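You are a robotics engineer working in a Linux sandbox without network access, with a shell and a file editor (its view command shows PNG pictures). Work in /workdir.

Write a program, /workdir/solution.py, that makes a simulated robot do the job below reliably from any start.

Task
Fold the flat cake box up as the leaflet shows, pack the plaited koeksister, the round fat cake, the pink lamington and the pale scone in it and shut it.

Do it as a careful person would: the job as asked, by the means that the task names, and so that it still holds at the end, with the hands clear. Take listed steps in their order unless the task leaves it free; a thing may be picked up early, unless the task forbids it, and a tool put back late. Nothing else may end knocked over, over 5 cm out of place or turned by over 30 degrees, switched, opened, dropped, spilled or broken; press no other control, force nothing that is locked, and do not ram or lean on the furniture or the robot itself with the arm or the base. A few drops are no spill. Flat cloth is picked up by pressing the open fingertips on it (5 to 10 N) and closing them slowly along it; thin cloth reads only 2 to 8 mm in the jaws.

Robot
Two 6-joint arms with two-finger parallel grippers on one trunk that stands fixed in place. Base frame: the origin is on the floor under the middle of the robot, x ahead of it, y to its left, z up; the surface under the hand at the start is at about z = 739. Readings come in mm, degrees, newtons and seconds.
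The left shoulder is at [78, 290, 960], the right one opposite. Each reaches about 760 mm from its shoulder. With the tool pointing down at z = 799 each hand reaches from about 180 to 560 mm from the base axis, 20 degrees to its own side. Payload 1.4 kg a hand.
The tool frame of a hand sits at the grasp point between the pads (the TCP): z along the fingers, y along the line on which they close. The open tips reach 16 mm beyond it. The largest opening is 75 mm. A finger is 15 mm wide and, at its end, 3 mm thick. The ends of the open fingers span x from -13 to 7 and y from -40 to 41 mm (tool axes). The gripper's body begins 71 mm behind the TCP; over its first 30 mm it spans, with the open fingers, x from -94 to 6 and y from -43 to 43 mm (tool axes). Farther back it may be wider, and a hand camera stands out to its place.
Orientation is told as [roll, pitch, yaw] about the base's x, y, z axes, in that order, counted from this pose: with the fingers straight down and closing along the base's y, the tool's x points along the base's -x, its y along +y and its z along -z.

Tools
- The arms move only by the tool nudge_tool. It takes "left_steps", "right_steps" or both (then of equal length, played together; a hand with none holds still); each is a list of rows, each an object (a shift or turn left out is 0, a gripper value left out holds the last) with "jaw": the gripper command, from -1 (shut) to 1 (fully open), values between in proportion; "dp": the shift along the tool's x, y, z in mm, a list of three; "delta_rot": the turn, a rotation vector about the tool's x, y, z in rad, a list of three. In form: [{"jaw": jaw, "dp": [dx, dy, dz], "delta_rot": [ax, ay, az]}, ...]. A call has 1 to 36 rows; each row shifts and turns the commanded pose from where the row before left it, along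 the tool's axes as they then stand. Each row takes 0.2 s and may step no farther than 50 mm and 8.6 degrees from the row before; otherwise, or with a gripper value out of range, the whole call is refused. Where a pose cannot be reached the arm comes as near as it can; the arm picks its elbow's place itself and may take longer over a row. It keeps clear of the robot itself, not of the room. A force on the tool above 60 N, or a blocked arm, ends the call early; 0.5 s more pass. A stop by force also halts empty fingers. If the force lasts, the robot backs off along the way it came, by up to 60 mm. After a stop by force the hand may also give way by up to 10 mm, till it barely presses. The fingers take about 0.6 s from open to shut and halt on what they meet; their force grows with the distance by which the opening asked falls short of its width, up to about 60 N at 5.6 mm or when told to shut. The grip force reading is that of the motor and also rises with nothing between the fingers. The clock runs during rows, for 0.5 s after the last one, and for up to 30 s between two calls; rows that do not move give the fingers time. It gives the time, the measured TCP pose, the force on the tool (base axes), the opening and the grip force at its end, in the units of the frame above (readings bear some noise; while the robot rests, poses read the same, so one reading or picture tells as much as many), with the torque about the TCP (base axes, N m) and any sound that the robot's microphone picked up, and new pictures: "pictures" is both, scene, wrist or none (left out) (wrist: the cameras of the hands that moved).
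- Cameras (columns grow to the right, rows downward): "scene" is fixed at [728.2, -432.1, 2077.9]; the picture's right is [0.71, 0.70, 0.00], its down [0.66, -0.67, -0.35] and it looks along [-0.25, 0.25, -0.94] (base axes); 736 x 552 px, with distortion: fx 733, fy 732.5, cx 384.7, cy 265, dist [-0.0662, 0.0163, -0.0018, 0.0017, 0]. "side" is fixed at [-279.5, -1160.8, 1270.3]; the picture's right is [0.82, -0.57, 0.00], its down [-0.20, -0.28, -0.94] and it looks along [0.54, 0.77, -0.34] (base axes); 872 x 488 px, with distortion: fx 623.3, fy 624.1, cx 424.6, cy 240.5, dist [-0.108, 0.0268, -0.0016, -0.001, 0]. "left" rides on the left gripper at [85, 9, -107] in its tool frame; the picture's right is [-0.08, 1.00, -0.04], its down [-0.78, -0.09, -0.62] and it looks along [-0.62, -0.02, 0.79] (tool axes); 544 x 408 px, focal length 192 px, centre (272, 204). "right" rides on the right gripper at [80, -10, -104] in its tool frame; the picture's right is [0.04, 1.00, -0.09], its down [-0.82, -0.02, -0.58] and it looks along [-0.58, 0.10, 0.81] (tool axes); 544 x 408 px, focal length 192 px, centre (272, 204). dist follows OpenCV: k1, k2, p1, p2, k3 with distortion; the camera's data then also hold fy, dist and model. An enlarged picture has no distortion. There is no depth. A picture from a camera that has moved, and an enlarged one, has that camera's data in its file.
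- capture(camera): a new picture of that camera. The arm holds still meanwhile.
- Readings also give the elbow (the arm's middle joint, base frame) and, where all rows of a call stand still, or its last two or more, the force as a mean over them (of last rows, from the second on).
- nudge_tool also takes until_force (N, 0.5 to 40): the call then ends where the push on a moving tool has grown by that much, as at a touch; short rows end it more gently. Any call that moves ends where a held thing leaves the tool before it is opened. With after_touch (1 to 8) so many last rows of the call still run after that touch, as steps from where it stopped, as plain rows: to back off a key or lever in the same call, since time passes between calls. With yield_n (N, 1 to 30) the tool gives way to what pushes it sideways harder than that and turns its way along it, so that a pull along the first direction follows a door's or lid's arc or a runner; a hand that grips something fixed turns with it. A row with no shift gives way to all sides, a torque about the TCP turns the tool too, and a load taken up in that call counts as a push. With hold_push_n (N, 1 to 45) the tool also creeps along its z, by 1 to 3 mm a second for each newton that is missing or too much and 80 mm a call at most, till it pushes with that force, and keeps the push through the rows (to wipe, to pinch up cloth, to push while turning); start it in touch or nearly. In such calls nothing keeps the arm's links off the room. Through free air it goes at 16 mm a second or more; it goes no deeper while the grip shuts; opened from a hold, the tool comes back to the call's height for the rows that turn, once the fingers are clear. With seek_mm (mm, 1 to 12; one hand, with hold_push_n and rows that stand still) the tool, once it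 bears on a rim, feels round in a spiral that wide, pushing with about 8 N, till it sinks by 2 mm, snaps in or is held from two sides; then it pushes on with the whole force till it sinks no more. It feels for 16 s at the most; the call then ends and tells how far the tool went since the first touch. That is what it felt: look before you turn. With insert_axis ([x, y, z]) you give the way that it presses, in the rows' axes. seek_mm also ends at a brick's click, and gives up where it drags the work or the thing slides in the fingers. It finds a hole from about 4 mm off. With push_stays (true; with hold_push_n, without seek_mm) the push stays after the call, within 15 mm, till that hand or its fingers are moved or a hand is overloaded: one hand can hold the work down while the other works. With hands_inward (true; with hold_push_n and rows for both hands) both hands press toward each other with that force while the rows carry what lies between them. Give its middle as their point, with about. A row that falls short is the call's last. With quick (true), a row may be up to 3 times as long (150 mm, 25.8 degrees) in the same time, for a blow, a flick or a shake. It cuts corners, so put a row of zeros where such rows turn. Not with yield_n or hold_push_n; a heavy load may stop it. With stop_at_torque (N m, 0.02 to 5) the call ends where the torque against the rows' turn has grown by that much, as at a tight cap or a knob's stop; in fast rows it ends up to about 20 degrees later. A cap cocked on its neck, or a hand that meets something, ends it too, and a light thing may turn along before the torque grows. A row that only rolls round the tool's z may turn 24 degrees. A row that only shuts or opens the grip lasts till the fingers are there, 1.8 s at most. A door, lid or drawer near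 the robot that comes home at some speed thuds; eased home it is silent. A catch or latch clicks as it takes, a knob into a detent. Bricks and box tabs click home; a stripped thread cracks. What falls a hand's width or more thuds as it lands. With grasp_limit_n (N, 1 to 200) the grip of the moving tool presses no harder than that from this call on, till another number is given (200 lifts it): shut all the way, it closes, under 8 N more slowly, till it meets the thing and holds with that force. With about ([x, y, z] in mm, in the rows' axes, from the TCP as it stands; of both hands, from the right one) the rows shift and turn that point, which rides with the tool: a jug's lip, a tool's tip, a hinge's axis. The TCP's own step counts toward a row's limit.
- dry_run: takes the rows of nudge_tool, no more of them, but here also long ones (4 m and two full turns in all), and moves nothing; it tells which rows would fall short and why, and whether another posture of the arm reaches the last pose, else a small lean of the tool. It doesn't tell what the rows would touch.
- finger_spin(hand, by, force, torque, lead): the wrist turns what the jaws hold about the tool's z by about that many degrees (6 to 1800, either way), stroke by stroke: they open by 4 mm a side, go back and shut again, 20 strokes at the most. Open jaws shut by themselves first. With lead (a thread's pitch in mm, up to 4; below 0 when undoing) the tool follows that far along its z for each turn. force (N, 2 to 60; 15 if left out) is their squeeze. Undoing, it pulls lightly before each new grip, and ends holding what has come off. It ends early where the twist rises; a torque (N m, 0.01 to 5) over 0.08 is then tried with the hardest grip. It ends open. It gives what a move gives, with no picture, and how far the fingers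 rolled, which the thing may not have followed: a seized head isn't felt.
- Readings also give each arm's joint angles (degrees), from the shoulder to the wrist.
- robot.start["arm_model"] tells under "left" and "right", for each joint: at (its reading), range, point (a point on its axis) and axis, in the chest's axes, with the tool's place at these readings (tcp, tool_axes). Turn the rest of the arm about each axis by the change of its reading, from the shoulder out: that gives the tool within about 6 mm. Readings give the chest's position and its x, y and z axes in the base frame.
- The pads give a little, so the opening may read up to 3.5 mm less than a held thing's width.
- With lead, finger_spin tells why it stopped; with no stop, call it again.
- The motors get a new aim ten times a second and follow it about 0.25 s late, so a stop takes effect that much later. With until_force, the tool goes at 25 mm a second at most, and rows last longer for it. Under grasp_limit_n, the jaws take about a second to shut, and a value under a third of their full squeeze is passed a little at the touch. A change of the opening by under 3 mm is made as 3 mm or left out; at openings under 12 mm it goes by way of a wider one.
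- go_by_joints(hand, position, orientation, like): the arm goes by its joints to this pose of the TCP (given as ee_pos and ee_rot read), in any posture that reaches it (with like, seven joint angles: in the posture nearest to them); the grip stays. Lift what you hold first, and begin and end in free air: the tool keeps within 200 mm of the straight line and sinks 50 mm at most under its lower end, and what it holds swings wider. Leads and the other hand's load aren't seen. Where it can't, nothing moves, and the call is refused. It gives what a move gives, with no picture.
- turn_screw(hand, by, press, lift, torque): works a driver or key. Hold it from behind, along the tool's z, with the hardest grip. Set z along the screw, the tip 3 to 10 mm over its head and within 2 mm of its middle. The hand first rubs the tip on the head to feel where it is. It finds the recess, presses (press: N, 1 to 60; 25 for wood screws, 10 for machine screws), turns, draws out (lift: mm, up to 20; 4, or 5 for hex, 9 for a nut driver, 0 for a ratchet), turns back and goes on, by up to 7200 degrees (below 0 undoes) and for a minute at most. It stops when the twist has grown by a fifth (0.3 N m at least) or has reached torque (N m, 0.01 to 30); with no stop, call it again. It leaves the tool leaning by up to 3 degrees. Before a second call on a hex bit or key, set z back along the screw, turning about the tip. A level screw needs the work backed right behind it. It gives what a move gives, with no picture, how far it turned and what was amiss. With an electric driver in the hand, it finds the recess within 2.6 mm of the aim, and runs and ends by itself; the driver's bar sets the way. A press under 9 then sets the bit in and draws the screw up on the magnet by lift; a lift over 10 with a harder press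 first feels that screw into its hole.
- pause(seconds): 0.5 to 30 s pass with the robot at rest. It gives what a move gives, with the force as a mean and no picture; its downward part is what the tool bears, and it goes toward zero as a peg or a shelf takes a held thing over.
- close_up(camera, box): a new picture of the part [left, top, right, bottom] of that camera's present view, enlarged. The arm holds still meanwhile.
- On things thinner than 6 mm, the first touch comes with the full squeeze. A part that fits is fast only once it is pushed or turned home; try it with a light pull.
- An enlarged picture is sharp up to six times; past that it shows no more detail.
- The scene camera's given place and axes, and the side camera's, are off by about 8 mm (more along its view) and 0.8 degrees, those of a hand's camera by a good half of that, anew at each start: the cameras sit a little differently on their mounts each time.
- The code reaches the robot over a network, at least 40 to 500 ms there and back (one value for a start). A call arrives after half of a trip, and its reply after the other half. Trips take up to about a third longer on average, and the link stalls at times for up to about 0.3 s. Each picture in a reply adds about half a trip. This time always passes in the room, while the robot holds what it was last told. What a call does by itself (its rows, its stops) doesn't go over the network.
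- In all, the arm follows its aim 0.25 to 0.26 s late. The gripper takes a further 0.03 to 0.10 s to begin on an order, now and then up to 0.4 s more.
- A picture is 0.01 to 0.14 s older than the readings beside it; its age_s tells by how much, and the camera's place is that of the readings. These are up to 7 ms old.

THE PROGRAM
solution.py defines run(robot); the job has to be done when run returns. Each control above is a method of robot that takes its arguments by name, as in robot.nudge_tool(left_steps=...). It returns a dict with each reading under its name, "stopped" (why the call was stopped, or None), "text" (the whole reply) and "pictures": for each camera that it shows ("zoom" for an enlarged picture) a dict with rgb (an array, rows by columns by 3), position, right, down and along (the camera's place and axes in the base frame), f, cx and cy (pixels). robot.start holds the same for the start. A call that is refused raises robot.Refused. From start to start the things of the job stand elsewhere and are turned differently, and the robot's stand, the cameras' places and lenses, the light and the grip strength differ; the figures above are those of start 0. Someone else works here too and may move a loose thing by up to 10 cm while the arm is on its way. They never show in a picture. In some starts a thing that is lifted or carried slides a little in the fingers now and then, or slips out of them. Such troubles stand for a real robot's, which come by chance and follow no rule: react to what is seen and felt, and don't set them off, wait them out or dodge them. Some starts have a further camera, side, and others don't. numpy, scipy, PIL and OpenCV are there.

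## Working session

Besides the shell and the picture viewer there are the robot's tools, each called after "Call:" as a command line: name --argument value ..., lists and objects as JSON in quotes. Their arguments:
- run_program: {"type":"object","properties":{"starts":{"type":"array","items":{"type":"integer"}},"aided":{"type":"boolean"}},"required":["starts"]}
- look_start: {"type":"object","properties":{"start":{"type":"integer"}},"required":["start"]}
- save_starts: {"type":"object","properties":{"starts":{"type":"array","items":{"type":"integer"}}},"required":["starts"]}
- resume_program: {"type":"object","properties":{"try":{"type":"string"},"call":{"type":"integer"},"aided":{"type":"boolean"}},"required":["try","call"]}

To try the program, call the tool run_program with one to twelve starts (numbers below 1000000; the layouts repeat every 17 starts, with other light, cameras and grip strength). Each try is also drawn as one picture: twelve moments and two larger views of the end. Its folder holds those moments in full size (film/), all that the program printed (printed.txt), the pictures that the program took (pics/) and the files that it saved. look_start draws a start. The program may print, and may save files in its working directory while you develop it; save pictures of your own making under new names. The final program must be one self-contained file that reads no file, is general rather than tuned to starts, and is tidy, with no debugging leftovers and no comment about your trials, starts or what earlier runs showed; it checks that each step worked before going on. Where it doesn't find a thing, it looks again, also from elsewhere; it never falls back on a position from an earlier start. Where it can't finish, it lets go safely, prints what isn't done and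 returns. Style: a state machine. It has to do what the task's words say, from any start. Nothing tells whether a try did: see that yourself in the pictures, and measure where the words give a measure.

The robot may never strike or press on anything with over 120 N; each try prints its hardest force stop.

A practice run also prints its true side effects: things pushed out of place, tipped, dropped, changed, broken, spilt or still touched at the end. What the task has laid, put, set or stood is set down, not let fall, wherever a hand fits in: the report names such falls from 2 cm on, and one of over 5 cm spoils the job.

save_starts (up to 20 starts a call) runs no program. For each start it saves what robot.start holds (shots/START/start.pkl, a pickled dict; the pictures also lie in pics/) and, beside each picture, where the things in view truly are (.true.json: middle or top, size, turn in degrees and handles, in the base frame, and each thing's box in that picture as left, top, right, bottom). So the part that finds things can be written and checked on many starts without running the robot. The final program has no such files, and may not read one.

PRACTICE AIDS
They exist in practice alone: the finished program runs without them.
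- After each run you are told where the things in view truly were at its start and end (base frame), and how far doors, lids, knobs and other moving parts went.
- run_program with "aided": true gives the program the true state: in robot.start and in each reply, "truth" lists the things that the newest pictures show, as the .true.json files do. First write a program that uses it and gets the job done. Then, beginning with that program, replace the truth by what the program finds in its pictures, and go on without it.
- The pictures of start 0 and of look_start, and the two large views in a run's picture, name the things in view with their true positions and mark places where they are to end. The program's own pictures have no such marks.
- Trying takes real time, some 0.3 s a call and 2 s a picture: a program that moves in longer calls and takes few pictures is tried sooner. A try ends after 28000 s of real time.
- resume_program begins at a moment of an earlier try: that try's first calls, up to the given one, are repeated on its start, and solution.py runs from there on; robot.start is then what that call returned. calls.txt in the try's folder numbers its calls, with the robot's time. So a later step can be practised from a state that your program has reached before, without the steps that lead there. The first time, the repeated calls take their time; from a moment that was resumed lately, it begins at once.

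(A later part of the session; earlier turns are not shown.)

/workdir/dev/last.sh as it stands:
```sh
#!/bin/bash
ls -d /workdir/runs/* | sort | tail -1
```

```bash
cd /workdir; cat dev/k2_vision.py; cat dev/dbg.py dev/off.py; cat dev/ls.sh dev/lg.sh
```

```text
# ---------------------------------------------------------------- the box

# Box frame: origin on the table under the middle of the bottom, y toward the front wall, x along that wall.
CARD = 3.0
SIDE_X, WALL_Y, EAR_Y, HEIGHT = 86.5, 81.5, 78.3, 51.0
LID_X, LID_Y, FLAP_Y = 82.3, -132.7, -284.6


def box_panels():
    """Each panel's parent, hinge point, hinge axis and outline in the flat blank."""
    def both(half):
        return half + [(-x, y) for x, y in reversed(half)]

    panels = {
        "bottom": (None, (0, 0), X, both([(SIDE_X, -WALL_Y), (SIDE_X, WALL_Y)])),
        "front": ("bottom", (0, WALL_Y), X, both([(87.5, WALL_Y), (87.5, 132.5)])),
        "top": ("front", (0, 132.5), X, both([(83.5, 132.5), (83.5, 139.3)])),
        "inner": ("top", (0, 139.3), X, both([(83.5, 139.3), (80.3, 188), (64.3, 188), (62.5, 190.8), (31.5, 190.8),
                                              (29.6, 188)])),
        "back": ("bottom", (0, -WALL_Y), -X, both([(86.2, LID_Y), (86.2, -WALL_Y)])),
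        "lid": ("back", (0, LID_Y), -X, both([(LID_X, FLAP_Y), (LID_X, LID_Y)])),
        "flap": ("lid", (0, FLAP_Y), -X, both([(65.5, -326.5), (77, FLAP_Y)])),
    }
    halves = {
        "side": ("bottom", (SIDE_X, 0), -Y, [(SIDE_X, -EAR_Y), (137.2, -EAR_Y), (137.2, EAR_Y), (SIDE_X, EAR_Y)]),
        "front ear": ("side", (0, EAR_Y), X, [(89, EAR_Y), (135.1, EAR_Y), (135.1, 118.2), (125, 137.8), (89, 137.8)]),
        "back ear": ("side", (0, -EAR_Y), -X, [(89.3, -135.7), (125, -135.7), (135.1, -115.7), (135.1, -EAR_Y),
                                               (89.3, -EAR_Y)]),
        "wing": ("lid", (LID_X, 0), -Y, [(LID_X, -277.2), (124.5, -261), (124.5, -185), (116, -168.6), (107.6, -155.4),
                                         (99, -145.2), (90.4, -139.7), (LID_X, -138)]),
    }
    for name, (parent, point, axis, outline) in halves.items():
        for sign, tag in ((1, "far "), (-1, "near ")):
            panels[tag + name] = (tag + parent if parent == "side" else parent, (sign * point[0], point[1]),
                                  axis * (1, sign, 1), [(sign * x, y) for x, y in outline][::sign])
    return {name: (parent, np.array([*point, CARD / 2]), axis, np.array(outline, float))
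            for name, (parent, point, axis, outline) in panels.items()}


PANELS = box_panels()
SLOTS = [np.array([(a, 72.8), (a, 77.2), (a + 36, 77.2), (a + 36, 72.8)]) for a in (29.3, -65.3)]


def panel_poses(folds):
    """Where each panel of the flat blank goes in the box frame, for creases folded by these angles."""
    poses = {}
    for name, (parent, point, axis, _) in PANELS.items():
        poses[name] = poses[parent] if parent else np.eye(4)
        if folds.get(name):
            poses[name] = poses[name] @ about(point, axis, folds[name])
    return poses


class Box:
    """Where the box lies and how far each crease is folded."""

    def __init__(self, where):
        self.pose = where
        self.folds = dict.fromkeys(PANELS, 0.0)

    def frames(self):
        return {name: self.pose @ T for name, T in panel_poses(self.folds).items()}

    def points(self, margin=0.0):
        """Points along the panels' edges, spread out level by a margin."""
        points = np.concatenate([apply(T, lifted(outline_samples(PANELS[name][3], 30)[0], CARD)) for name, T in self.frames().items()])
        return points + margin * unit((points - points.mean(0)) * (1, 1, 0))

    def blocks(self):
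        blocks = {}
        for name, frame in self.frames().items():
            low, high = PANELS[name][3].min(0), PANELS[name][3].max(0)
            blocks[name] = Block(frame @ pose(p=(*(low + high) / 2, CARD / 2)), np.r_[high - low, CARD] / 2)
        return blocks


def lifted(points, z):
    return np.c_[points, np.broadcast_to(z, len(points))]


def outline_samples(outline, step):
    """Points along an outline that runs counter-clockwise, with their outward normals."""
    points, normals = [], []
    for a, b in zip(outline, np.roll(outline, -1, 0)):
        count = int(np.linalg.norm(b - a) / step)
        for s in (np.arange(count) + 0.5) / max(count, 1):
            points.append(a + s * (b - a))
            normals.append(unit([b[1] - a[1], a[0] - b[0]]))
    return np.array(points), np.array(normals)


def within(outline, points):
    a, b = outline[:, None], np.roll(outline, -1, 0)[:, None]
    spans = (a[..., 1] > points[:, 1]) != (b[..., 1] > points[:, 1])
    x = a[..., 0] + (points[:, 1] - a[..., 1]) * (b[..., 0] - a[..., 0]) / (b[..., 1] - a[..., 1] + 1e-12)
    return (spans & (points[:, 0] < x)).sum(0) % 2 == 1


def blank_rim(step=4.0):
    """Points on the outer edge of the flat blank, with their outward normals."""
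    points, normals = map(np.concatenate, zip(*(outline_samples(panel[3], step) for panel in PANELS.values())))
    free = np.ones(len(points), bool)
    for panel, out in itertools.product(PANELS.values(), (1.0, 4.0, 8.0)):
        free &= ~within(panel[3], points + out * normals)
    return points[free], normals[free]


RIM, RIM_NORMALS = blank_rim()


# ---------------------------------------------------------------- pictures

EDGE_BIAS = 0.25


class View:
    """A picture with its camera model; pose takes camera axes (right, down, along) to the room."""

    def __init__(self, picture, palette=None):
        self.rgb, self.palette = np.asarray(picture["rgb"], np.float32), palette
        self.focal = np.array([picture["f"], picture.get("fy", picture["f"])], float)
        self.centre = np.array([picture["cx"], picture["cy"]], float) - 0.5
        self.distortion = np.array(picture.get("dist", np.zeros(5)), float)
        axes = Rotation.from_matrix(np.array([picture[k] for k in ("right", "down", "along")]).T).as_matrix()
        self.pose = pose(axes, picture["position"])

    def project(self, points, camera=None):
        p = apply(inv(self.pose if camera is None else camera), points)
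        depth = np.maximum(p[..., 2], 1.0)
        x, y = p[..., 0] / depth, p[..., 1] / depth
        if self.distortion.any():
            k1, k2, p1, p2, k3 = self.distortion
            r = np.minimum(x * x + y * y, 1.6)
            gain = 1 + k1 * r + k2 * r ** 2 + k3 * r ** 3
            x, y = x * gain + 2 * p1 * x * y + p2 * (r + 2 * x * x), y * gain + p1 * (r + 2 * y * y) + 2 * p2 * x * y
        return np.stack([x, y], -1) * self.focal + self.centre

    def shows(self, pixels, margin=2):
        size = np.array(self.rgb.shape[1::-1])
        return ((pixels >= margin) & (pixels <= size - 1 - margin)).all(-1)

    def sample(self, pixels, image=None):
        grid = np.clip(pixels, -9, 9999).astype(np.float32)
        grid = grid[None] if grid.ndim == 2 else grid
        values = cv2.remap(self.rgb if image is None else image, grid[..., 0], grid[..., 1], cv2.INTER_LINEAR)
        return values[0] if np.ndim(pixels) == 2 else values


def chroma(rgb):
    """Redness and blueness against green, whatever the brightness."""
    logs = np.log(np.asarray(rgb, np.float32) + 6.0)
    return np.stack([logs[..., 0] - logs[..., 1], logs[..., 2] - logs[..., 1]], -1)


class Palette:
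    """The chroma of the card and the redness of the green table, as one camera shows them."""

    def __init__(self, card, table):
        self.card, self.table = np.asarray(card), table

    @classmethod
    def of_blank(cls, view, camera):
        """From a picture of the flat blank, whose camera is roughly posed in the box frame."""
        inner, outer = (view.project(lifted(RIM + out * RIM_NORMALS, CARD), camera) for out in (-30, 20))
        inner, outer = (chroma(view.sample(pixels))[view.shows(pixels)] for pixels in (inner, outer))
        if min(len(inner), len(outer)) < 20:
            raise Trouble("the flat box is out of view")
        warmth = inner[:, 0] - inner[:, 1]
        card = np.median(inner[warmth >= np.percentile(warmth, 80) - 0.1], 0)
        return cls(card, min(np.percentile(outer[:, 0], 30), card[0] - 0.24))

    def is_table(self, tint):
        return tint[..., 0] < (self.table + self.card[0] - 0.12) / 2

    def is_card(self, tint):
        warmth, own = tint[..., 0] - tint[..., 1], self.card[0] - self.card[1]
        return (warmth > max(0.55 * own, own - 0.18)) & (tint[..., 0] > self.card[0] - 0.14)


class Plan:
    """A picture laid onto the level z, rows along x and columns along y."""

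    def __init__(self, view, z, low=(-200, -1000), high=(1200, 750), cell=4.0):
        x, y = np.meshgrid(np.arange(low[0], high[0], cell), np.arange(low[1], high[1], cell), indexing="ij")
        self.cell, self.points = cell, np.stack([x, y, np.full(x.shape, z)], -1)
        pixels = view.project(self.points)
        self.shown = view.shows(pixels)
        self.rgb = cv2.GaussianBlur(view.sample(pixels), (0, 0), 0.8)
        self.tint = chroma(self.rgb)

    def match(self, inside, outside, outlines, angles, depths=(32, 20), face=None):
        """The pose at which outlines best part two masks, and how well (1 at best); face limits this to one side."""
        half = int((np.linalg.norm(np.concatenate(outlines), axis=1).max() + depths[1]) / self.cell) + 1
        grid = np.stack(np.meshgrid(*[np.arange(-half, half + 1) * self.cell] * 2, indexing="ij"), -1)
        shape = ndimage.binary_closing(np.any([within(o, grid.reshape(-1, 2)) for o in outlines], 0).reshape(grid.shape[:2]))
        inner = shape & (ndimage.distance_transform_edt(shape) * self.cell <= depths[0])
        outer = ~shape & (ndimage.distance_transform_edt(~shape) * self.cell <= depths[1])
        if face is not None:
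            outer &= grid @ face > 0
        pattern = (inner / inner.sum() - outer / outer.sum()).astype(np.float32) / 2
        signed = (inside.astype(np.float32) - outside) * self.shown
        best = (None, -1.0)
        for angle in angles:
            turned = cv2.warpAffine(pattern, cv2.getRotationMatrix2D((half, half), angle, 1), pattern.shape)
            _, score, _, (column, row) = cv2.minMaxLoc(cv2.matchTemplate(signed, turned, cv2.TM_CCORR))
            if score > best[1]:
                best = (pose(turn(Z, angle), self.points[row + half, column + half]), score)
        return best


def search_blank(view, z):
    """Rough pose of the flat blank on the level z, and how well it matches."""
    plan = Plan(view, z)
    middle = plan.shown & (np.abs(plan.points[..., :2] - (520, -100)) < (230, 420)).all(-1)
    red, blue = np.moveaxis(plan.tint - np.median(plan.tint[middle & (plan.tint[..., 0] < np.percentile(plan.tint[middle, 0], 40))], 0), -1, 0)
    return plan.match((red > 0.18) & (blue < 0.02) & (plan.tint[..., 0] - plan.tint[..., 1] > 0.17), red < 0.1,
                      [panel[3] for panel in PANELS.values()], range(0, 360, 3))


def align_roughly(view, camera, pivot):
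    """Turn the camera (posed in the box frame) about the pivot till the blank's outline fits best."""
    tint = chroma(cv2.GaussianBlur(view.rgb, (0, 0), 1.0))
    palette = Palette.of_blank(view, camera)
    signed = cv2.GaussianBlur(palette.is_card(tint).astype(np.float32) - palette.is_table(tint), (0, 0), 2.0)
    inner, outer = (lifted(RIM[::3] + out * RIM_NORMALS[::3], CARD) for out in (-5, 5))
    trials = [pose(p=pivot) @ small_pose(np.r_[0, 0, 0, angles]) @ pose(p=-pivot) @ camera
              for angles in itertools.product(np.arange(-8, 8.1, 2), repeat=3)]
    return max(trials, key=lambda trial: (view.sample(view.project(inner, trial), signed)
                                          - view.sample(view.project(outer, trial), signed)).sum())


def rim_matches(view, camera, reach):
    """Where the flat blank's edge shows, near where the camera (posed in the box frame) expects it."""
    facing = ((camera[:2, 3] - RIM) * RIM_NORMALS).sum(1) > 0
    points = lifted(RIM, np.where(facing, 0.0, CARD))
    pixels = view.project(points, camera)
    along = unit(view.project(points + lifted(RIM_NORMALS[:, ::-1] * (-1, 1), 0.0), camera) - pixels)
    normals = along[:, ::-1] * (-1, 1)
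    offsets = np.arange(-reach - 4, reach + 4.1, 0.5)
    lines = pixels[:, None] + offsets[:, None] * normals[:, None]
    rgb, shown = view.sample(lines), view.shows(lines, 1)
    tint = chroma(ndimage.uniform_filter1d(rgb, 5, axis=1))
    palette = Palette.of_blank(view, camera)
    step = ((shown & palette.is_card(tint))[:, :-10] & (shown & palette.is_table(tint))[:, 10:]
            & (tint[:, :-10, 0] - tint[:, 10:, 0] > 0.45 * (palette.card[0] - palette.table)))
    slope = -ndimage.gaussian_filter1d(2 * rgb[..., 0] - rgb[..., 1], 1.6, axis=1, order=1)[:, 5:-5]
    best = np.clip(np.argmax(slope * step, 1), 1, slope.shape[1] - 2)
    rows = np.arange(len(points))
    a, b, c = slope[rows, best - 1], slope[rows, best], slope[rows, best + 1]
    good = step[rows, best] & (b >= a) & (b >= c) & (b > 1)
    found = offsets[best + 5] + EDGE_BIAS + 0.25 * (a - c) / np.minimum(a - 2 * b + c, -1e-6)
    return points[good], (pixels + found[:, None] * normals)[good], normals[good]


def slid(v):
    """Pose from a level shift in mm and a turn about the upright in degrees."""
    return pose(turn(Z, v[2]), (v[0], v[1], 0))


def fit_camera_to_blank(view, camera, reaches=(14, 8, 4, 3), level=False):
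    """The camera's pose in the box frame, from a rough one, or None; with level, its height and tilt are known."""
    def moved(v):
        return slid(v) @ camera if level else camera @ small_pose(v)

    def misses(v):
        return np.r_[((view.project(points, moved(v)) - pixels) * normals).sum(1), v / 40]

    for reach in reaches:
        points, pixels, normals = rim_matches(view, camera, reach)
        if len(points) < 70:
            return None
        fit = least_squares(misses, np.zeros(3 if level else 6), loss="soft_l1" if reach > 6 else "cauchy", f_scale=reach / 6)
        camera = moved(fit.x)
    log('  rim',len(points),int((np.abs(fit.fun) < 1.0).sum()))
    return camera if (np.abs(fit.fun) < 1.0).mean() > 0.8 else None

import pickle as _pk, io as _io, base64 as _b64, zlib as _zl, time as _tm
np.set_printoptions(suppress=True, linewidth=200, precision=1)
_LOG=[];_REC=[];_TRUTH={};_MARKS={};_N=[0];_CAMS={};_STATE=None
def log(*a):
    t=' '.join(f'{x:.1f}' if isinstance(x,float) else str(x) for x in a)
    if t.startswith('  ') and _LOG: _LOG[-1]+=t[1:]
    else: _LOG.append(t)
def flush():
    open('log.txt','w').write('\n'.join(_LOG)+'\n');_pk.dump(_REC,open('rec.pkl','wb'));_pk.dump(_MARKS,open('marks.pkl','wb'))
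_SHORT={'front wall':'front','wall top':'top','inner wall':'inner','back wall':'back','lid':'lid','lid flap':'flap','right side':'near side','left side':'far side','right front ear':'near front ear','left front ear':'far front ear','right back ear':'near back ear','left back ear':'far back ear','right lid wing':'near wing','left lid wing':'far wing'}
_AB={'near side':'nS','far side':'fS','near front ear':'nFE','far front ear':'fFE','near back ear':'nBE','far back ear':'fBE','front':'F','top':'T','inner':'I','back':'B','lid':'L','near wing':'nW','far wing':'fW','flap':'Fl'}
_call0=Rig.call
def true_box():
    b=_TRUTH['flat cake box'];return pose(turn(Z,b['yaw']-180),np.array(b['centre'])-[0,0,1.5])
def true_folds():
    f={v:_TRUTH['flat cake box '+k]['now'] for k,v in _SHORT.items() if 'flat cake box '+k in _TRUTH}
    if 'lid' in f and _TRUTH['flat cake box lid'].get('n',0)>_TRUTH.get('flat cake box back wall',{}).get('n',-1):
        p=apply(inv(true_box()),_TRUTH['flat cake box lid']['centre']);a=f['lid']
        f['back']=round(np.degrees(np.arctan2(p[2]-1.5,-81.5-p[1])-np.arctan2(76*sind(a),51.2+76*cosd(a))),1)
    return f
_SHOWN={}
def _call(self,tool,**kw):
    r=_call0(self,tool,**kw);_N[0]+=1
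    tr={t['name']:dict(t,n=_N[0]) for t in (r.get('truth') or [])};_TRUTH.update(tr)
    _REC.append(dict(n=_N[0],t=r.get('t'),tool=tool,kw={k:v for k,v in kw.items() if 'steps' not in k},truth=dict(_TRUTH),fresh=list(tr),text=r['text'],arms={s:dict(q=a.q,aim=a.aim,lead=a.lead,pose=a.pose,mount=a.mount,force=a.force,width=a.width,errors=a.errors) for s,a in self.arms.items()}))
    if tool not in('capture','close_up'):
        s=f"#{_N[0]} t{r['t']:.0f}"
        B=getattr(globals().get('job'),'W',np.eye(4))@true_box() if 'flat cake box' in _TRUTH else job.box.pose if getattr(globals().get('job'),'box',None) else np.eye(4)
        for h,a in self.arms.items():
            if h+'_steps' not in kw and a.grip>2 and a.width>3: s+=f" ({h[0]} w{a.width:.0f} g{a.grip:.0f})"
            if h+'_steps' in kw or kw.get('hand')==h: s+=f" {h[0]}{apply(inv(B)@a.pose,TIP).round().astype(int)} F{(a.force@B[:3,:3]).round().astype(int)} w{a.width:.0f}"+(f" g{a.grip:.0f}" if a.grip>1 else '')
        if 'flat cake box' in tr:
            b=tr['flat cake box'];u=f" |{b['centre'][0]:.0f},{b['centre'][1]:.0f} y{wrap(b['yaw']-180):.0f}"+(f" TILT{b['tilt']}" if b.get('tilt') else '')
            if _SHOWN.get('box')!=u: s+=u;_SHOWN['box']=u
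        for k,v in true_folds().items():
            if abs(v-_SHOWN.get(k,0))>0.9: s+=f" {_AB[k]}{v:.0f}";_SHOWN[k]=v
        if r['stopped']: s+=' STOP:'+str(r['stopped'])[:60]
        for l in r['text'].split('\n'):
            if 'sound' in l or 'heard' in l or 'short' in l: s+=' !'+l[:80]
        log(' '.join(s.split()).replace('[ ','['))
    return r
Rig.call=_call
def mark(label):
    class P(_pk.Pickler):
        def persistent_id(s,o):
            if o is job.rig.robot: return ('robot',)
            if o is job.rig.reply: return ('reply',)
            if isinstance(o,type) and o.__module__==__name__: return ('class',o.__name__)
            if isinstance(o,np.ndarray) and o.ndim==3 and o.size>100000: return ('zeros',o.shape)
    f=_io.BytesIO();P(f).dump((job,_TRUTH,_CAMS,_N[0]));_MARKS[label]=(_N[0],_b64.b64encode(_zl.compress(f.getvalue())).decode());log('==',label,_N[0],'cpu',_tm.process_time());flush()
def restore(robot):
    global job
    class U(_pk.Unpickler):
        def persistent_load(s,p): return robot if p[0]=='robot' else robot.start if p[0]=='reply' else globals()[p[1]] if p[0]=='class' else np.zeros(p[1],np.float32)
    job,t,c,_N[0]=U(_io.BytesIO(_zl.decompress(_b64.b64decode(_STATE)))).load();_TRUTH.update(t);_CAMS.update(c)
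    for a in job.rig.arms.values():
        if 'left_ee_pos' in robot.start: a.note(robot.start)
def snap(cam='side',at=(0,0,30),size=420):
    v=_CAMS[cam];p=apply(true_box() if _TRUTH else job.box.pose,at);c=v.project(p);h=size/2*v.focal[0]/np.linalg.norm(p-v.pose[:3,3]);S=np.array(v.rgb.shape[1::-1]);d=h*S/S[0]
    c=np.clip(c,d,S-d);return job.rig.look(cam,np.r_[c-d,c+d])
def run(robot):
    import traceback
    try:
        if _STATE: restore(robot)
        else: _CAMS.update({k:View(v) for k,v in robot.start['pictures'].items()})
        _TRUTH.update({t['name']:t for t in (robot.start.get('truth') or [])})
        main(robot)
    except Exception: log(traceback.format_exc());print(traceback.format_exc()[-300:])
    finally:
        try: mark('end')
        finally: flush()
import glob,json,pickle,time,sys,os
for _f in sorted(glob.glob('/workdir/dev/k[0-9]*_*.py')): exec(compile(open(_f).read(),_f,'exec'))
from PIL import Image
np.set_printoptions(suppress=True,linewidth=170,precision=2)
def loadpic(p):
    c=json.load(open(p+'.json'));c['rgb']=np.array(Image.open(p+'.png').convert('RGB'));return c
def truth(s):
    T={}
    for f in glob.glob(f'/workdir/shots/{s}/pics/*.true.json'):
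        for t in json.load(open(f))['things']: T[t['name']]=t
    return T
def start(s): return pickle.load(open(f'/workdir/shots/{s}/start.pkl','rb'))
def montage(ims,n,w,out='/workdir/pics/m.png',g=0.75):
    ims=[cv2.resize(np.clip(i,0,255).astype(np.uint8),(w,int(w*i.shape[0]/i.shape[1])),interpolation=cv2.INTER_AREA) for i in ims]
    h=max(i.shape[0] for i in ims);W=np.zeros((h*((len(ims)+n-1)//n),n*w,3),np.uint8)
    for k,i in enumerate(ims): W[(k//n)*h:(k//n)*h+i.shape[0],(k%n)*w:(k%n+1)*w]=i
    Image.fromarray((255*(W/255)**g).astype(np.uint8)).save(out)
def rundir(d):
    d=str(d).replace(':','_start');return sorted(glob.glob(f'/workdir/runs/{d}*'))[0]
def loadrun(d):
    """records of a run; those with a picture get 'pic' (path) """
    d=rundir(d)
    R=pickle.load(open(d+'/rec.pkl','rb'));fs=sorted(f[:-4] for f in glob.glob(d+'/pics/*.png'))
    rs=[r for r in R if r['tool'] in('capture','close_up')]
    for r,f in zip(rs[::-1],fs[::-1]): r['pic']=f
    return R
def tbox(b): return pose(turn(Z,b['yaw']-180),np.array(b['centre'])-[0,0,1.5])
def loadstate(run,label):
    """job at a mark of a run (classes from the current library)"""
    import io,base64,zlib
    d=rundir(run);n,s=pickle.load(open(d+'/marks.pkl','rb'))[label]
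    class J: pass
    class U(pickle.Unpickler):
        def persistent_load(s,p): return None if p[0] in('robot','reply') else globals().get(p[1],J) if p[0]=='class' else np.zeros(p[1],np.float32)
    return U(io.BytesIO(zlib.decompress(base64.b64decode(s)))).load()[0]
def log(*a): pass
def why(room,arm,step,without=()):
    aim,m=arm.joints(step);o=room.rig.other(arm);nb=o.balls(o.q,o.width);b=arm.balls(aim,step.opening or 0);body=b[2*len(FINGER_BALLS):]
    bl=room.blocks(without)
    return f"q{aim.round().astype(int)} m{m:.0f} plat{arm.body_gap(b):.0f} oth{ball_gap(b,nb):.0f} blk{block_gap(body,bl):.0f} tab{(body[:,2]-body[:,3]).min()-room.box.pose[2,3]:.0f}"
#!/bin/bash
# short log: fold changes only; ls.sh run [from-mark]
/workdir/dev/lg.sh $1 | awk -v m="$2" 'm==""||$2==m{f=1} f' | awk '/^#/{for(i=2;i<=NF;i++) if($i~/^(nS|fS|[nf][FB]E|F|T|I|nW|fW|Fl|B|L)-?[0-9]+$/||$i~/TILT/||$i~/STOP/||$i~/click/) printf "%s ",$i; else if($i~/^\|/) p=$i" "$(i+1); next} /^stance/{printf "[%s] ",($3~/^[a-z]/?$4:$3); next} /^==/{print p,$1,$2,$3;p="";next} {print}'
#!/bin/bash
cd /workdir; d=$(dev/last.sh); [ -n "$1" ] && d=$(ls -d runs/${1/:/_start}*|head -1); sed -E 's/ t[0-9]+ / /; s/ strain ([0-9]+)\.[0-9]/ s\1/; s/ lag ([0-9]+)\.[0-9]/ l\1/' $d/log.txt | cut -c1-140
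```

```bash
cd /workdir; dev/lg.sh 058:5 | awk '/== put_tray_back/{f=1} f' | head -70; echo ======; dev/lg.sh 058:0 | awk '/== put_tray_back/{f=1} f' | head -70
```

```text
== put_tray_back 696 cpu 36.6
stance front 14.0 [ 0.  81.5  0. ] [-9.4  0.  -3.4]
#697 l[6 82 76] F[-1 2 0] w0 g46
#698 l[5 80 54] F[0 1 10] w0 g46
stance back 12.3 [  0.  -81.5   0. ] [ 8.7 -0.  -5. ]
#699 r[-16 -273 57] F[1 -2 0] w0 g40
#700 r[4 -235 44] F[1 -6 -2] w0 g40
#701 r[5 -223 63] F[1 -3 -1] w0 g41 B30 s1 l1
#702 r[7 -177 115] F[2 -9 -3] w0 g40 B49 L4 s2 l2
#703 r[5 -143 116] F[-3 5 1] w40 B65 L7 s2 l3
#704 r[4 -115 92] F[1 -4 0] w75 B78 s1 l1
#705 r[5 -91 80] F[1 -3 -2] w75 B90 s1 l0
#706 r[8 -83 74] F[1 -5 -1] w75 L15 s6 l5
#707 r[6 -70 70] F[2 -5 -3] w75 L28 s7 l1
#708 r[6 -67 68] F[-2 -4 1] w75 L36 s8 l2
#709 r[5 -63 64] F[-3 0 1] w75 L46 s9 l2
#710 r[5 -58 64] F[4 -6 -3] w75 L53 s9 l0
#711 r[5 -55 64] F[2 -4 0] w75 L58 s9 l1
#712 r[5 -53 61] F[1 -3 0] w75 L65 s9 l0
#713 r[5 -53 61] F[-2 -2 0] w75 s8 l0
#714 l[5 123 66] F[2 -2 -1] w0 g46
#715 l[-155 360 193] F[1 -2 1] w75 |379,-225 y-3
stance front 1.3 [ 0.  81.5  0. ] [-9.4  0.  -3.4]
#718 l[7 99 120] F[1 1 1] w0 g44
#719 l[3 89 108] F[-2 2 0] w0 g44 s1 l2
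#720 l[5 81 98] F[-2 2 1] w0 g44 Fl64 s0 l1
#721 l[5 77 90] F[0 2 4] w0 g43 |380,-225 y-3 L66 Fl77 s2 l1
#722 l[5 74 82] F[-5 6 1] w0 g44 L69 Fl87 s4 l2
#723 l[8 71 78] F[0 5 2] w0 g43 L66 Fl97 s6 l3
#724 l[5 70 74] F[-7 7 1] w0 g44 Fl99 s8 l2
#725 l[3 69 66] F[2 0 2] w0 g44 Fl96 s7 l1
#726 l[2 69 61] F[6 -3 -1] w0 g44 Fl90 s4 l3
#727 r[3 -53 64] F[-3 -1 1] w75 |384,-220 y-1 Fl93 s13 l6
#728 r[2 -53 63] F[-1 -4 8] w75 |385,-218 y0 L68 s20 l8
#729 r[2 -53 66] F[-2 -4 14] w75 |388,-216 y1 s31 l13
#730 l[2 69 52] F[5 -3 0] w0 g44 Fl92 s22 l6
#731 l[2 71 54] F[4 -3 -5] w0 g43 |388,-214 y1 Fl88 s24 l4
#732 l[2 78 58] F[3 -2 -3] w0 g44 |388,-213 y2 Fl76 s25 l2
#733 l[2 92 71] F[7 -4 -4] w0 g44 L70 Fl48 s18 l6
#734 r[2 -54 57] F[0 -2 11] w75 g1 |388,-215 y2 B87 L82 Fl14 nBE89 s39 l8
#735 r[2 -54 59] F[-2 0 0] w75 |389,-218 y2 L81 Fl15
TROUBLE something holds the right hand back
== shut1 735 cpu 37.6
#736 r[-15 -65 123] F[0 1 -4] w75 |388,-217 y1 B74 L56 Fl19
#737 r[-164 -83 197] F[2 -2 1] w75 |387,-217 y1 B49 L44
#738 l[-140 361 191] F[-6 3 -4] w75
stance front 14.0 [ 0.  81.5  0. ] [-9.4  0.  -3.4]
#742 l[5 81 77] F[-1 2 1] w0 g46 fBE88
#743 l[6 80 55] F[-2 3 10] w0 g46
stance back 14.0 [  0.  -81.5   0. ] [ 8.7 -0.  -5. ]
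#744 r[-20 -170 165] F[1 0 1] w0 g41
#745 r[4 -135 149] F[1 -5 -1] w0 g41
#746 r[6 -113 141] F[1 -4 -1] w0 g41 s1 l0
#747 r[6 -111 139] F[0 -1 2] w0 g42 s2 l2
#748 r[4 -98 113] F[0 0 1] w40 B57 L48 s1 l1
#749 r[4 -97 87] F[0 -1 2] w75 B60 L50 s1 l2
#750 r[6 -88 80] F[-1 -2 2] w75 B66 s2 l2
#751 r[7 -74 67] F[0 -4 0] w75 B79 L48 s5 l4
#752 r[7 -72 66] F[1 -4 -5] w75 B82 s8 l4
#753 r[7 -67 66] F[1 -5 -2] w75 B85 s10 l2
#754 r[6 -62 67] F[0 0 2] w75 B89 fBE90 s10 l0
#755 r[6 -58 66] F[1 -2 -2] w75 B90 L52 s10 l1
#756 r[5 -55 64] F[2 -3 0] w75 L59 s9 l1
#757 r[5 -52 61] F[4 -5 -2] w75 L65 s9 l1
#758 r[5 -53 61] F[-4 2 2] w75 s8 l1
#759 l[6 122 67] F[2 -2 -2] w0 g46
#760 l[-140 361 193] F[1 -1 -1] w74
stance front 3.7 [ 0.  81.5  0. ] [-9.4  0.  -3.4]
#763 l[4 103 139] F[-1 3 0] w0 g42 |387,-216 y1
#764 l[7 89 128] F[-3 4 2] w0 g42 s3 l1
======
== put_tray_back 546 cpu 31.2
stance front 14.0 [ 0.  81.5  0. ] [-9.4  0.  -3.4]
#547 l[8 79 76] F[1 -1 3] w0 g46
#548 l[5 79 56] F[-1 0 8] w0 g46
stance back 14.0 [  0.  -81.5   0. ] [ 8.7 -0.  -5. ]
#549 r[-18 -268 67] F[-1 -3 2] w0 g44
#550 r[2 -233 52] F[2 -5 -4] w0 g44
#551 r[6 -217 71] F[1 -4 -2] w0 g44 B32 s1 l2
#552 r[7 -177 114] F[4 -6 -4] w0 g44 B49 L3 s2 l2
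#553 r[7 -145 114] F[3 -5 -2] w40 B65 L6 s3 l3
#554 r[4 -115 89] F[-1 -3 3] w75 B79 L7 s2 l2
#555 r[6 -92 78] F[1 -3 2] w75 B90 s3 l1
#556 r[7 -81 75] F[1 -6 5] w75 L17 fBE90 s5 l3
#557 r[6 -70 71] F[-1 -5 5] w75 L29 s6 l1
#558 r[6 -66 67] F[0 -3 -2] w75 L38 s7 l1
#559 r[6 -63 65] F[0 -3 -2] w75 L46 s9 l1
#560 r[6 -60 62] F[0 -3 -2] w75 |404,-126 y-4 TILT1 L53 s9 l1
#561 r[5 -56 61] F[3 -3 -4] w75 |404,-126 y-4 L60 s9 l0
#562 r[5 -53 60] F[-4 -3 0] w75 L65 s9 l1
#563 r[5 -53 59] F[-1 -3 2] w75 s8 l0
#564 l[3 124 66] F[1 -1 0] w0 g46
#565 l[-125 336 190] F[2 1 4] w75
stance front 1.0 [ 0.  81.5  0. ] [-9.4  0.  -3.4]
#568 l[4 100 121] F[-6 3 1] w0 g43 |404,-123 y-4 L63
#569 l[5 83 109] F[0 2 2] w0 g44 s2 l2
#570 l[6 78 101] F[-8 3 2] w0 g44 Fl70 s1 l3
#571 l[5 74 91] F[-8 3 4] w0 g43 L66 Fl83 s3 l1
#572 l[5 72 82] F[-2 3 1] w0 g43 L69 Fl92 s5 l3
#573 l[6 69 74] F[-4 5 2] w0 g44 L72 Fl102 s8 l4
#574 l[6 67 74] F[0 3 2] w0 g44 B90 Fl104 s8 l1
#575 l[6 68 67] F[-4 7 4] w0 g44 L74 Fl105 s8 l0
#576 l[5 68 59] F[0 2 1] w0 g43 L78 s8 l0
#577 r[5 -53 57] F[0 -3 -4] w75 B86 L81 Fl99 nBE91 s7 l1
#578 r[4 -51 55] F[0 -3 0] w75 |404,-124 y-4 s7 l1
#579 r[4 -49 55] F[-3 -3 4] w75 B90 L78 Fl101 s7 l2
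#580 l[6 74 58] F[5 -2 -2] w0 g44 Fl96 s11 l1
#581 l[5 74 59] F[3 -2 -1] w0 g44 s7 l4
#582 l[2 79 65] F[3 -3 -2] w0 g44 s1 l8
#583 l[5 104 69] F[7 -4 -3] w0 g44 s1 l2
#584 r[5 -48 48] F[-5 -3 4] w75 L85 Fl94 s5 l3
#585 r[5 -48 48] F[-3 -3 1] w75 L87 Fl93 s4 l1
#586 r[4 -49 47] F[-2 -2 2] w75 L89 Fl91 s3 l1
#587 r[4 -49 45] F[0 -2 4] w75 L92 Fl88 s3 l1
#588 t1343
#589 r[5 -63 85] F[0 1 -6] w75 B88 L95 Fl85 fBE90
#590 r[-106 -86 198] F[1 -1 -2] w75
#591 l[-128 335 192] F[1 -1 2] w75
== shut 594 cpu 32.3
== end 594 cpu 32.4
```

```bash
cd /workdir; dev/lg.sh 058:1 | awk '/== raise_back /{f=1} f' | cut -c1-100 | head -150; cat runs/058_start1*/printed.txt | head -20
```

```text
== raise_back 491 cpu 20.3
#492 r[-110 -68 264] F[-1 -1 -2] w75
#493 l[-125 338 193] F[4 -2 0] w75
tray 7.5  r [652  33] 8.9  r [724 -97] 8.3  k [630 110] 7.8  l [700 -36] 6.7
plan round cake 0 0 0.0
plan round cake 0 0 0.0
plan round cake 0 0 0.0
plan round cake 0 0 0.0
plan lamington 0 0 0.0
plan koeksister 2 9 50.5
#495 l[262 241 65] F[-4 1 0] w53 shift [6. 6. 0.] 6.3840914
#497 l[264 245 17] F[2 -1 1] w53
#498 l[264 245 14] F[0 -1 0] w28 g4
#499 l[262 247 33] F[-15 3 1] w28 g5
#500 l[262 246 78] F[-6 1 -1] w28 g4
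#501 l[-26 24 79] F[4 -5 0] w28 g4
#502 l[-28 24 11] F[-4 7 2] w28 g5
#503 l[-25 23 79] F[0 2 -1] w41
#504 r[-81 -168 191] F[3 3 2] w75
#505 l[-161 262 195] F[2 -1 1] w75
== pack1 508 cpu 22.6
#509 r[-112 -67 264] F[0 0 -1] w75
#510 l[-125 337 194] F[-2 0 0] w75
tray 7.6  r [652  33] 8.9  r [724 -97] 8.2  l [700 -36] 6.7  k [324 -94] 5.3
plan round cake 0 0 0.0
plan round cake 0 0 0.0
plan round cake 0 0 0.0
plan round cake 0 0 0.0
plan lamington 0 0 0.0
plan round cake 0 0 0.0
plan round cake 0 0 0.0
plan round cake 0 0 0.0
plan round cake 0 0 0.0
plan lamington 0 0 0.0
tray 25.0 [566.7  55.2 761.6] [ 2.7 -4.2 -8.7]
TROUBLE the left arm can't reach [567.  55. 807.]
== pack2 511 cpu 24.9
#512 r[-82 -168 191] F[1 -2 1] w75
#513 l[-160 263 195] F[4 -2 2] w75
#517 r[-110 -67 264] F[-2 0 -5] w75
#518 l[-124 339 194] F[-2 1 -1] w75
tray 7.7  r [652  33] 8.9  r [724 -97] 8.1  l [700 -36] 6.7  k [324 -94] 5.4
plan round cake 0 0 0.0
plan round cake 0 0 0.0
plan round cake 0 0 0.0
plan round cake 0 0 0.0
plan lamington 0 0 0.0
plan round cake 0 0 0.0
plan round cake 0 0 0.0
plan round cake 0 0 0.0
plan round cake 0 0 0.0
plan lamington 0 0 0.0
tray 24.8 [545.6  88.  761.6] [ 2.7 -4.2 -8.7]
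#520 l[184 207 53] F[-11 3 -1] w24
#521 l[180 210 5] F[7 -1 0] w24
#522 l[180 210 5] F[1 0 2] w3 g23
#523 l[118 234 5] F[3 -1 -2] w3 g24
#524 l[119 234 5] F[2 -2 0] w3 g24
#525 l[119 233 50] F[-1 0 -2] w24
== pack3 525 cpu 27.6
#526 l[-160 261 194] F[1 -1 2] w75
tray 7.8  r [589  59] 8.8  r [663 -72] 8.6  l [631 -18] 6.5  k [325 -93] 5.3
plan round cake 9 12 51.7
#528 l[225 187 63] F[-9 1 0] w75 shift [ 4. -4.  0.] 6.4680967
#530 l[227 185 19] F[-12 4 2] w75
#531 l[227 185 15] F[3 -1 0] w48 g2
#532 l[224 187 33] F[4 -1 -1] w48 g2
#533 l[225 187 79] F[-2 1 -1] w48 g2
#534 l[36 -36 78] F[9 -9 -2] w48 g2
#535 l[36 -36 14] F[1 -1 1] w48 g1
#536 l[37 -36 77] F[1 2 -4] w60
#537 r[-81 -168 192] F[0 2 1] w75
#538 l[-160 263 193] F[2 -1 2] w75
== pack4 541 cpu 29.9
#542 r[-110 -67 263] F[-1 -1 -2] w75
#543 l[-124 338 194] F[-2 0 0] w75
tray 8.0  r [663 -72] 8.4  l [631 -18] 6.5  r [ 385 -151] 6.2  k [324 -94] 5.2
plan round cake 0 0 0.0
plan lamington 0 0 0.0
plan round cake 0 0 0.0
plan lamington 0 0 0.0
tray 28.0 [484.6 104.  760.8] [ 1.4  1.  -9.8]
#545 l[119 229 51] F[-9 5 0] w24
#546 l[118 229 2] F[8 -4 2] w24
#547 l[118 230 4] F[-3 3 2] w4 g22
#548 l[55 254 3] F[3 -1 -3] w4 g22
#549 l[54 254 2] F[-5 3 0] w4 g21
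#550 l[51 255 47] F[5 -3 -3] w24
== pack5 550 cpu 32.0
#551 l[-161 263 193] F[1 0 0] w75
tray 7.9  r [603 -41] 8.4  r [ 385 -151] 6.3  l [576  19] 6.2  k [327 -94] 5.3
plan round cake 0 0 0.0
plan lamington 4 11 46.7
#553 l[213 147 57] F[-3 1 0] w64 shift [ 4. -4.  0.] 5.302635
#555 l[215 144 12] F[10 -3 -1] w64
#556 l[217 144 12] F[-3 0 2] w42 g2
#557 l[213 145 27] F[-1 1 -2] w42 g3
#558 (l w42 g2)
#559 l[215 145 11] F[5 -3 2] w42 g3
TROUBLE the left arm can't reach [573.  23. 829.]
== pack6 559 cpu 33.5
#560 l[200 158 74] F[-4 1 -1] w57
#561 r[-80 -169 191] F[-2 0 -1] w75
#562 l[-160 263 194] F[2 0 1] w75
#566 r[-110 -68 264] F[-1 -1 -2] w75
#567 l[-161 263 194] F[3 0 0] w75
tray 7.9  r [603 -41] 8.5  r [ 385 -151] 6.4  l [577  23] 6.1  k [324 -94] 5.3
plan round cake 0 0 0.0
plan lamington 4 11 47.5
#569 l[214 153 56] F[-4 1 0] w64 shift [ 4. -6.  0.] 5.4176087
#571 l[217 149 12] F[14 -5 -1] w64
#572 l[219 147 13] F[0 0 0] w40 STOP:stopped in row 17 (left hand): the held thing left the tool;
#573 r[-107 -71 264] F[-2 1 -3] w75
#574 l[217 148 12] F[4 -2 2] w35 g5
#575 l[214 150 27] F[-5 3 -1] w35 g5
#576 (l w35 g5)
#577 l[217 147 12] F[-10 3 2] w35 g5
TROUBLE the left arm can't reach [574.  27. 829.]
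== pack7 577 cpu 35.3
#578 l[202 161 73] F[1 -1 -3] w49
#579 r[-76 -171 191] F[0 0 1] w75
#580 l[-162 262 194] F[3 0 1] w74
#584 r[-107 -72 263] F[-2 0 -2] w75
#585 l[-163 263 192] F[0 2 -2] w74
tray 7.9  r [604 -41] 8.5  l [577  19] 7.8  r [ 385 -150] 6.5  k [324 -93] 5.3
plan round cake 0 0 0.0
plan lamington 4 11 44.7
#587 l[215 147 63] F[-8 2 0] w66 shift [0. 4. 0.] 7.199741
#589 l[213 149 17] F[0 -2 1] w66
#590 l[218 147 21] F[-1 1 1] w35 g4
#591 l[212 151 29] F[-5 2 -2] w35 g4
#592 l[214 149 81] F[-2 0 -2] w35 g4
#593 l[46 26 79] F[3 -3 -1] w35 g4
#594 l[50 22 21] F[0 -1 3] w35 g4
#595 l[49 25 78] F[3 -2 -2] w49
#596 r[-76 -172 190] F[1 1 2] w75
#597 l[-162 262 195] F[2 -2 1] w75
== pack8 600 cpu 37.3
#601 r[-105 -73 263] F[-1 0 -2] w75
#602 l[-162 263 193] F[-1 1 0] w75
tray 8.0  r [604 -41] 8.8  l [402 -98] 7.1  r [ 385 -151] 6.4  k [327 -92] 5.3
plan round cake 0 0 0.0
plan round cake 7 20 53.6
#604 r[246 89 56] F[-5 -2 1] w71 shift [2. 6. 0.] 9.825302
#606 r[245 92 9] F[-10 -5 1] w71
#607 r[246 93 7] F[4 1 0] w43 g4
#608 r[242 92 23] F[-11 -6 -1] w43 g4
#609 r[243 95 74] F[-5 -2 -1] w43 g4
#610 r[-36 -38 77] F[3 1 -1] w43 g4
#611 r[-38 -37 10] F[-1 -1 0] w43 g4
pack trouble: the left arm can't reach [567.  55. 807.]
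pack trouble: the left arm can't reach [573.  23. 829.]
pack trouble: the left arm can't reach [574.  27. 829.]
shut trouble: something holds the right hand back
shut trouble: something holds the right hand back
gave up shut
fold_sides trouble: the right arm stopped: stopped in row 2 (right hand): the force on the tool passed its limit at 60 N (the readings are from after the stop); the commanded pose is now the measured one
gave up fold_sides
```

```bash
cd /workdir; cat dev/k6_cakes.py
```

```text
# ---------------------------------------------------------------- the cakes

# A cake's frame lies under its middle, with x along its length.
Cake = namedtuple("Cake", "kind pose size")
CAKE_SIZES = {"round cake": (51.0, 51.0, 27.5), "lamington": (44.0, 44.0, 27.0), "koeksister": (86.0, 30.0, 21.0)}
CAKE_SEATS = (("round cake", (36, -36)), ("round cake", (-36, -36)), ("lamington", (47, 26)), ("koeksister", (-26, 24)))
PAD = np.array([-4.0, 0.0, 8.0])
SOFT_GRIP = 2.5


def cake_shape(kind):
    """Points on the surface of a cake of unit size."""
    around = np.array([heading(angle)[:2] for angle in range(0, 360, 15)])
    squareness, rings = {"round cake": (2, ((0, 0.85), (0.3, 1), (0.6, 0.95), (0.85, 0.7), (1, 0.3))),
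                         "lamington": (9, ((0, 1), (0.9, 1), (1, 0.9))),
                         "koeksister": (2.6, ((0, 0.7), (0.5, 1), (1, 0.7)))}[kind]
    around = around / np.linalg.norm(around, squareness, axis=1, keepdims=True) / 2
    return np.concatenate([lifted(around * width, z) for z, width in rings])


def cast(points, eye, z):
    """Where points fall on the level z, as seen from the eye."""
    return eye + (points - eye) * (z - eye[2]) / (points - eye)[:, 2:]


def redness(rgb, palette, light):
    """From 0 to 1, by how much each pixel is redder than card would be; all the cakes are."""
    excess = rgb[..., 0] + 6 - (rgb[..., 1] + 6) * np.exp(palette.card[0])
    return np.clip((excess / light - 0.02) / 0.12, 0, 1).astype(np.float32)


def find_cakes(view, kinds, floor, low, high, blocks):
    """Those of the cakes that show between two corners of the table, beside the blocks."""
    plan, eye = Plan(view, floor + 14, low, high, 1.5), view.pose[:3, 3]
    free = plan.shown.astype(np.uint8)
    for block in blocks:
        corners = cast(apply(block.pose, list(itertools.product((-1, 1), repeat=3)) * (block.half + 1)), eye, floor + 14)
        cv2.fillPoly(free, [cv2.convexHull(((corners - plan.points[0, 0]) / plan.cell)[:, 1::-1].round().astype(np.int32))], 0)
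    red = redness(plan.rgb, view.palette, np.median(plan.rgb[plan.shown, 1]))
    pink = plan.tint[..., 1] > view.palette.card[1] + 0.15

    def match(kind):
        outline = cv2.convexHull((cake_shape(kind) * CAKE_SIZES[kind])[:, :2].astype(np.float32))[:, 0]
        shown = red * (pink == (kind == "lamington"))
        where, score = plan.match(shown * free, (1 - shown) * free, [outline], range(0, 180, 180 if kind == "round cake" else 5), (30, 7))
        return score, kind, where, outline

    cakes, kinds = [], list(kinds)
    while kinds:
        score, kind, where, outline = max(map(match, set(kinds)), key=lambda found: found[0])
        log('  ',kind[0],where[:2,3].round().astype(int),score*10)
        if score < 0.35:
            break
        kinds.remove(kind)
        free[within(1.1 * outline, apply(inv(where), plan.points.reshape(-1, 3))).reshape(free.shape)] = 0
        where[:3, 3] = *cast(where[None, :3, 3], eye, floor + CAKE_SIZES[kind][2] / 2)[0, :2], floor
        cakes.append(Cake(kind, where, np.array(CAKE_SIZES[kind])))
    return cakes


def cake_shift(view, cake):
    """How far from its supposed place a cake shows, or None where it doesn't show close by."""
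    red = redness(cv2.GaussianBlur(view.rgb, (0, 0), 1.0), view.palette, np.median(view.rgb[..., 1]))
    surface = apply(cake.pose, cake_shape(cake.kind) * cake.size)
    rim = surface[cv2.convexHull(view.project(surface).astype(np.float32), returnPoints=False).ravel()]
    rim = np.concatenate([np.linspace(a, b, int(np.linalg.norm(a - b) / 3) + 1, False) for a, b in zip(rim, np.roll(rim, 1, 0))])

    def contrast(shift):
        inner, outer = (view.project(rim.mean(0) + shift + np.multiply.outer(scales, rim - rim.mean(0)))
                        for scales in ((0.6, 0.8, 0.92), (1.08, 1.2)))
        return view.sample(inner, red).mean() - view.sample(outer, red).mean()

    best = max((np.array([x, y, 0.0]) for x, y in itertools.product(range(-16, 17, 2), repeat=2)), key=contrast)
    log('  shift',best,contrast(best)*10)
    return best if contrast(best) > 0.25 and np.linalg.norm(best) < 13 else None


def cake_block(cake):
    return Block(shifted(cake.pose, cake.size[2] / 2 * Z), cake.size * ((0.44, 0.44, 0.5) if cake.kind == "round cake" else 0.5))


class Packer:
    """The moves that pack cakes."""

    def __init__(self, rig, room):
        self.rig, self.room = rig, room

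    def worth(self, arm, steps, without=()):
        """How well the arm can take these steps, its fingers keeping clear of cakes and walls too; below 0 it can't."""
        ease = self.room.ease(arm, steps, without)
        if ease < 0:
            return -np.inf
        fingers = hand_balls(steps[0].opening, arm.mount)[:2 * len(FINGER_BALLS)]
        room = block_gap(np.c_[apply(steps[0].pose, fingers[:, :3]), fingers[:, 3]], self.room.blocks(("tray", "bottom", *without)))
        return 10 + min(ease, 10) + 2 * min(room, 5)

    def holds(self, arm, cake, spare, height):
        """For each pitch and roll of the hand, the worth of its best hold on a cake, and that hold."""
        along, home = bearing(cake.pose[:, 0]), bearing(ARM_FOOT[arm.side] - cake.pose[:3, 3])
        backs = {"round cake": home + np.arange(-60, 61, 20), "lamington": along + np.arange(0, 360, 90),
                 "koeksister": along + np.array([0, 180])}[cake.kind]
        best = {}
        for pitch, roll, back in itertools.product((5, 15, 25, 34), (-22, -11, 0, 11, 22), backs):
            opening = min(FULL_OPENING, cake.size[1] + spare + abs(roll) / 4)
            T = placed(attitude(back, pitch, roll), cake.pose[:3, 3] + 0.45 * cake.size[2] * Z, PAD)
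            step = above(Step(T, opening), max(0, cake.pose[2, 3] + 3 - apply(T, tip_corners(opening))[:, 2].min()))
            worth = self.worth(arm, [step, above(step, height)]) - abs(roll) / 4 - abs(pitch - 20) / 10
            if worth > best.get((pitch, roll), (0, None))[0]:
                best[pitch, roll] = (worth, step)
        return best

    def plan(self, arm, cake, seat):
        """The holds in which the arm takes a cake and sets it down on a seat, or None."""
        surface = apply(seat, cake_shape(cake.kind) * cake.size)
        if block_gap(np.c_[surface, np.zeros(len(surface))], list(self.room.fixtures.values())) < -5:
            return None
        takes = self.holds(arm, cake, 20, 50)
        puts = self.holds(arm, cake._replace(pose=seat), 9, 65) if takes else {}
        pairs = [(takes[a][0] + puts[b][0] - tilt / 2, takes[a][1], above(puts[b][1], cake.size[0] / 3 * sind(tilt)))
                 for a, b in itertools.product(takes, puts) for tilt in [np.hypot(*np.subtract(a, b))] if tilt < 23]
        log('plan',cake.kind,len(takes),len(puts),max([p[0] for p in pairs],default=0.0))
        return max(pairs, key=lambda pair: pair[0])[1:] if pairs else None

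    def carry(self, arm, cake, take, put):
        """Look at a cake again from just above it, take it softly, and set it down."""
        self.room.go(arm, above(take, 45), rest=1, grasp_limit_n=FULL_GRIP)
        shift = cake_shift(self.rig.look(arm.side), cake)
        if shift is None:
            raise Trouble("the %s isn't where it was" % cake.kind)
        take = Step(shifted(take.pose, shift / 2), take.opening)
        self.rig.move(arm, [above(take, 25), take], 12)
        widths = (*np.arange(take.opening, cake.size[1] - 16, -1.5), 0)
        self.rig.play(arm, [np.r_[arm.aim, width] for width in widths], 12, 4, grasp_limit_n=SOFT_GRIP)
        try:
            self.rig.move(arm, [above(take, 20)], 8, 0)
            self.rig.move(arm, [above(take, 68)], 15, 0)
            self.set_down(arm, cake, put)
        except Trouble:
            self.rig.wait(1)
            self.set_down(arm, cake, take)
            raise

    def set_down(self, arm, cake, hold):
        if arm.width < cake.size[1] - 18:
            raise Trouble("the %s isn't in the fingers" % cake.kind)
        if gap(arm.pose, hold.pose)[0] > 40:
            self.room.go(arm, Step(above(hold, 68).pose), 24)
        self.rig.move(arm, [above(hold, 12), hold], 10, 0)
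        self.rig.move(arm, [hold] * 4 + [above(hold, 30), above(hold, 65)], 12, min(FULL_OPENING, arm.width + 13))

    def shift_tray(self, arm, to):
        """Take the tray by its rim and slide it to a pose."""
        tray = self.room.fixtures["tray"]
        ways = []
        for point, normal in zip(*outline_samples(rectangle(2 * tray.half[:2] - 12), 38)):
            for back, pitch, roll in itertools.product((90, -90), (0, 15, 30), (-20, -10, 0, 10, 20)):
                T = placed(attitude(bearing(normal) + back, pitch, roll), (*point, TRAY_FLOOR + pitch / 12))
                way = [Step(blend(tray.pose, to, s) @ T, 24) for s in (0, 0.5, 1)]
                lever = cross(apply(tray.pose, T[:3, 3]) - tray.pose[:3, 3], unit(to[:3, 3] - tray.pose[:3, 3]))[2]
                ways.append((self.worth(arm, way[::2]) - abs(lever) / 12 - (abs(roll) + pitch) / 8, way))
        worth, way = max(ways, key=lambda pair: pair[0])
        log('tray',worth,way[0].pose[:3,3],way[0].pose[:3,2]*10)
        if worth < -10:
            raise Trouble("the %s hand can't get at the tray" % arm.side)
        self.room.go(arm, above(way[0], 45), grasp_limit_n=FULL_GRIP)
        self.rig.move(arm, [way[0], way[0]._replace(force=-1.5 * Z)], 12)
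        self.rig.move(arm, [], opening=0, rest=5, grasp_limit_n=20)
        self.rig.move(arm, way[1:], 8, 0, rest=2)
        self.rig.move(arm, [Step(arm.pose)], opening=0)
        self.rig.move(arm, [Step(arm.pose)] * 3 + [above(Step(arm.pose), 45)], 12, 24, grasp_limit_n=FULL_GRIP)
        self.room.fixtures["tray"] = tray._replace(pose=to)
```

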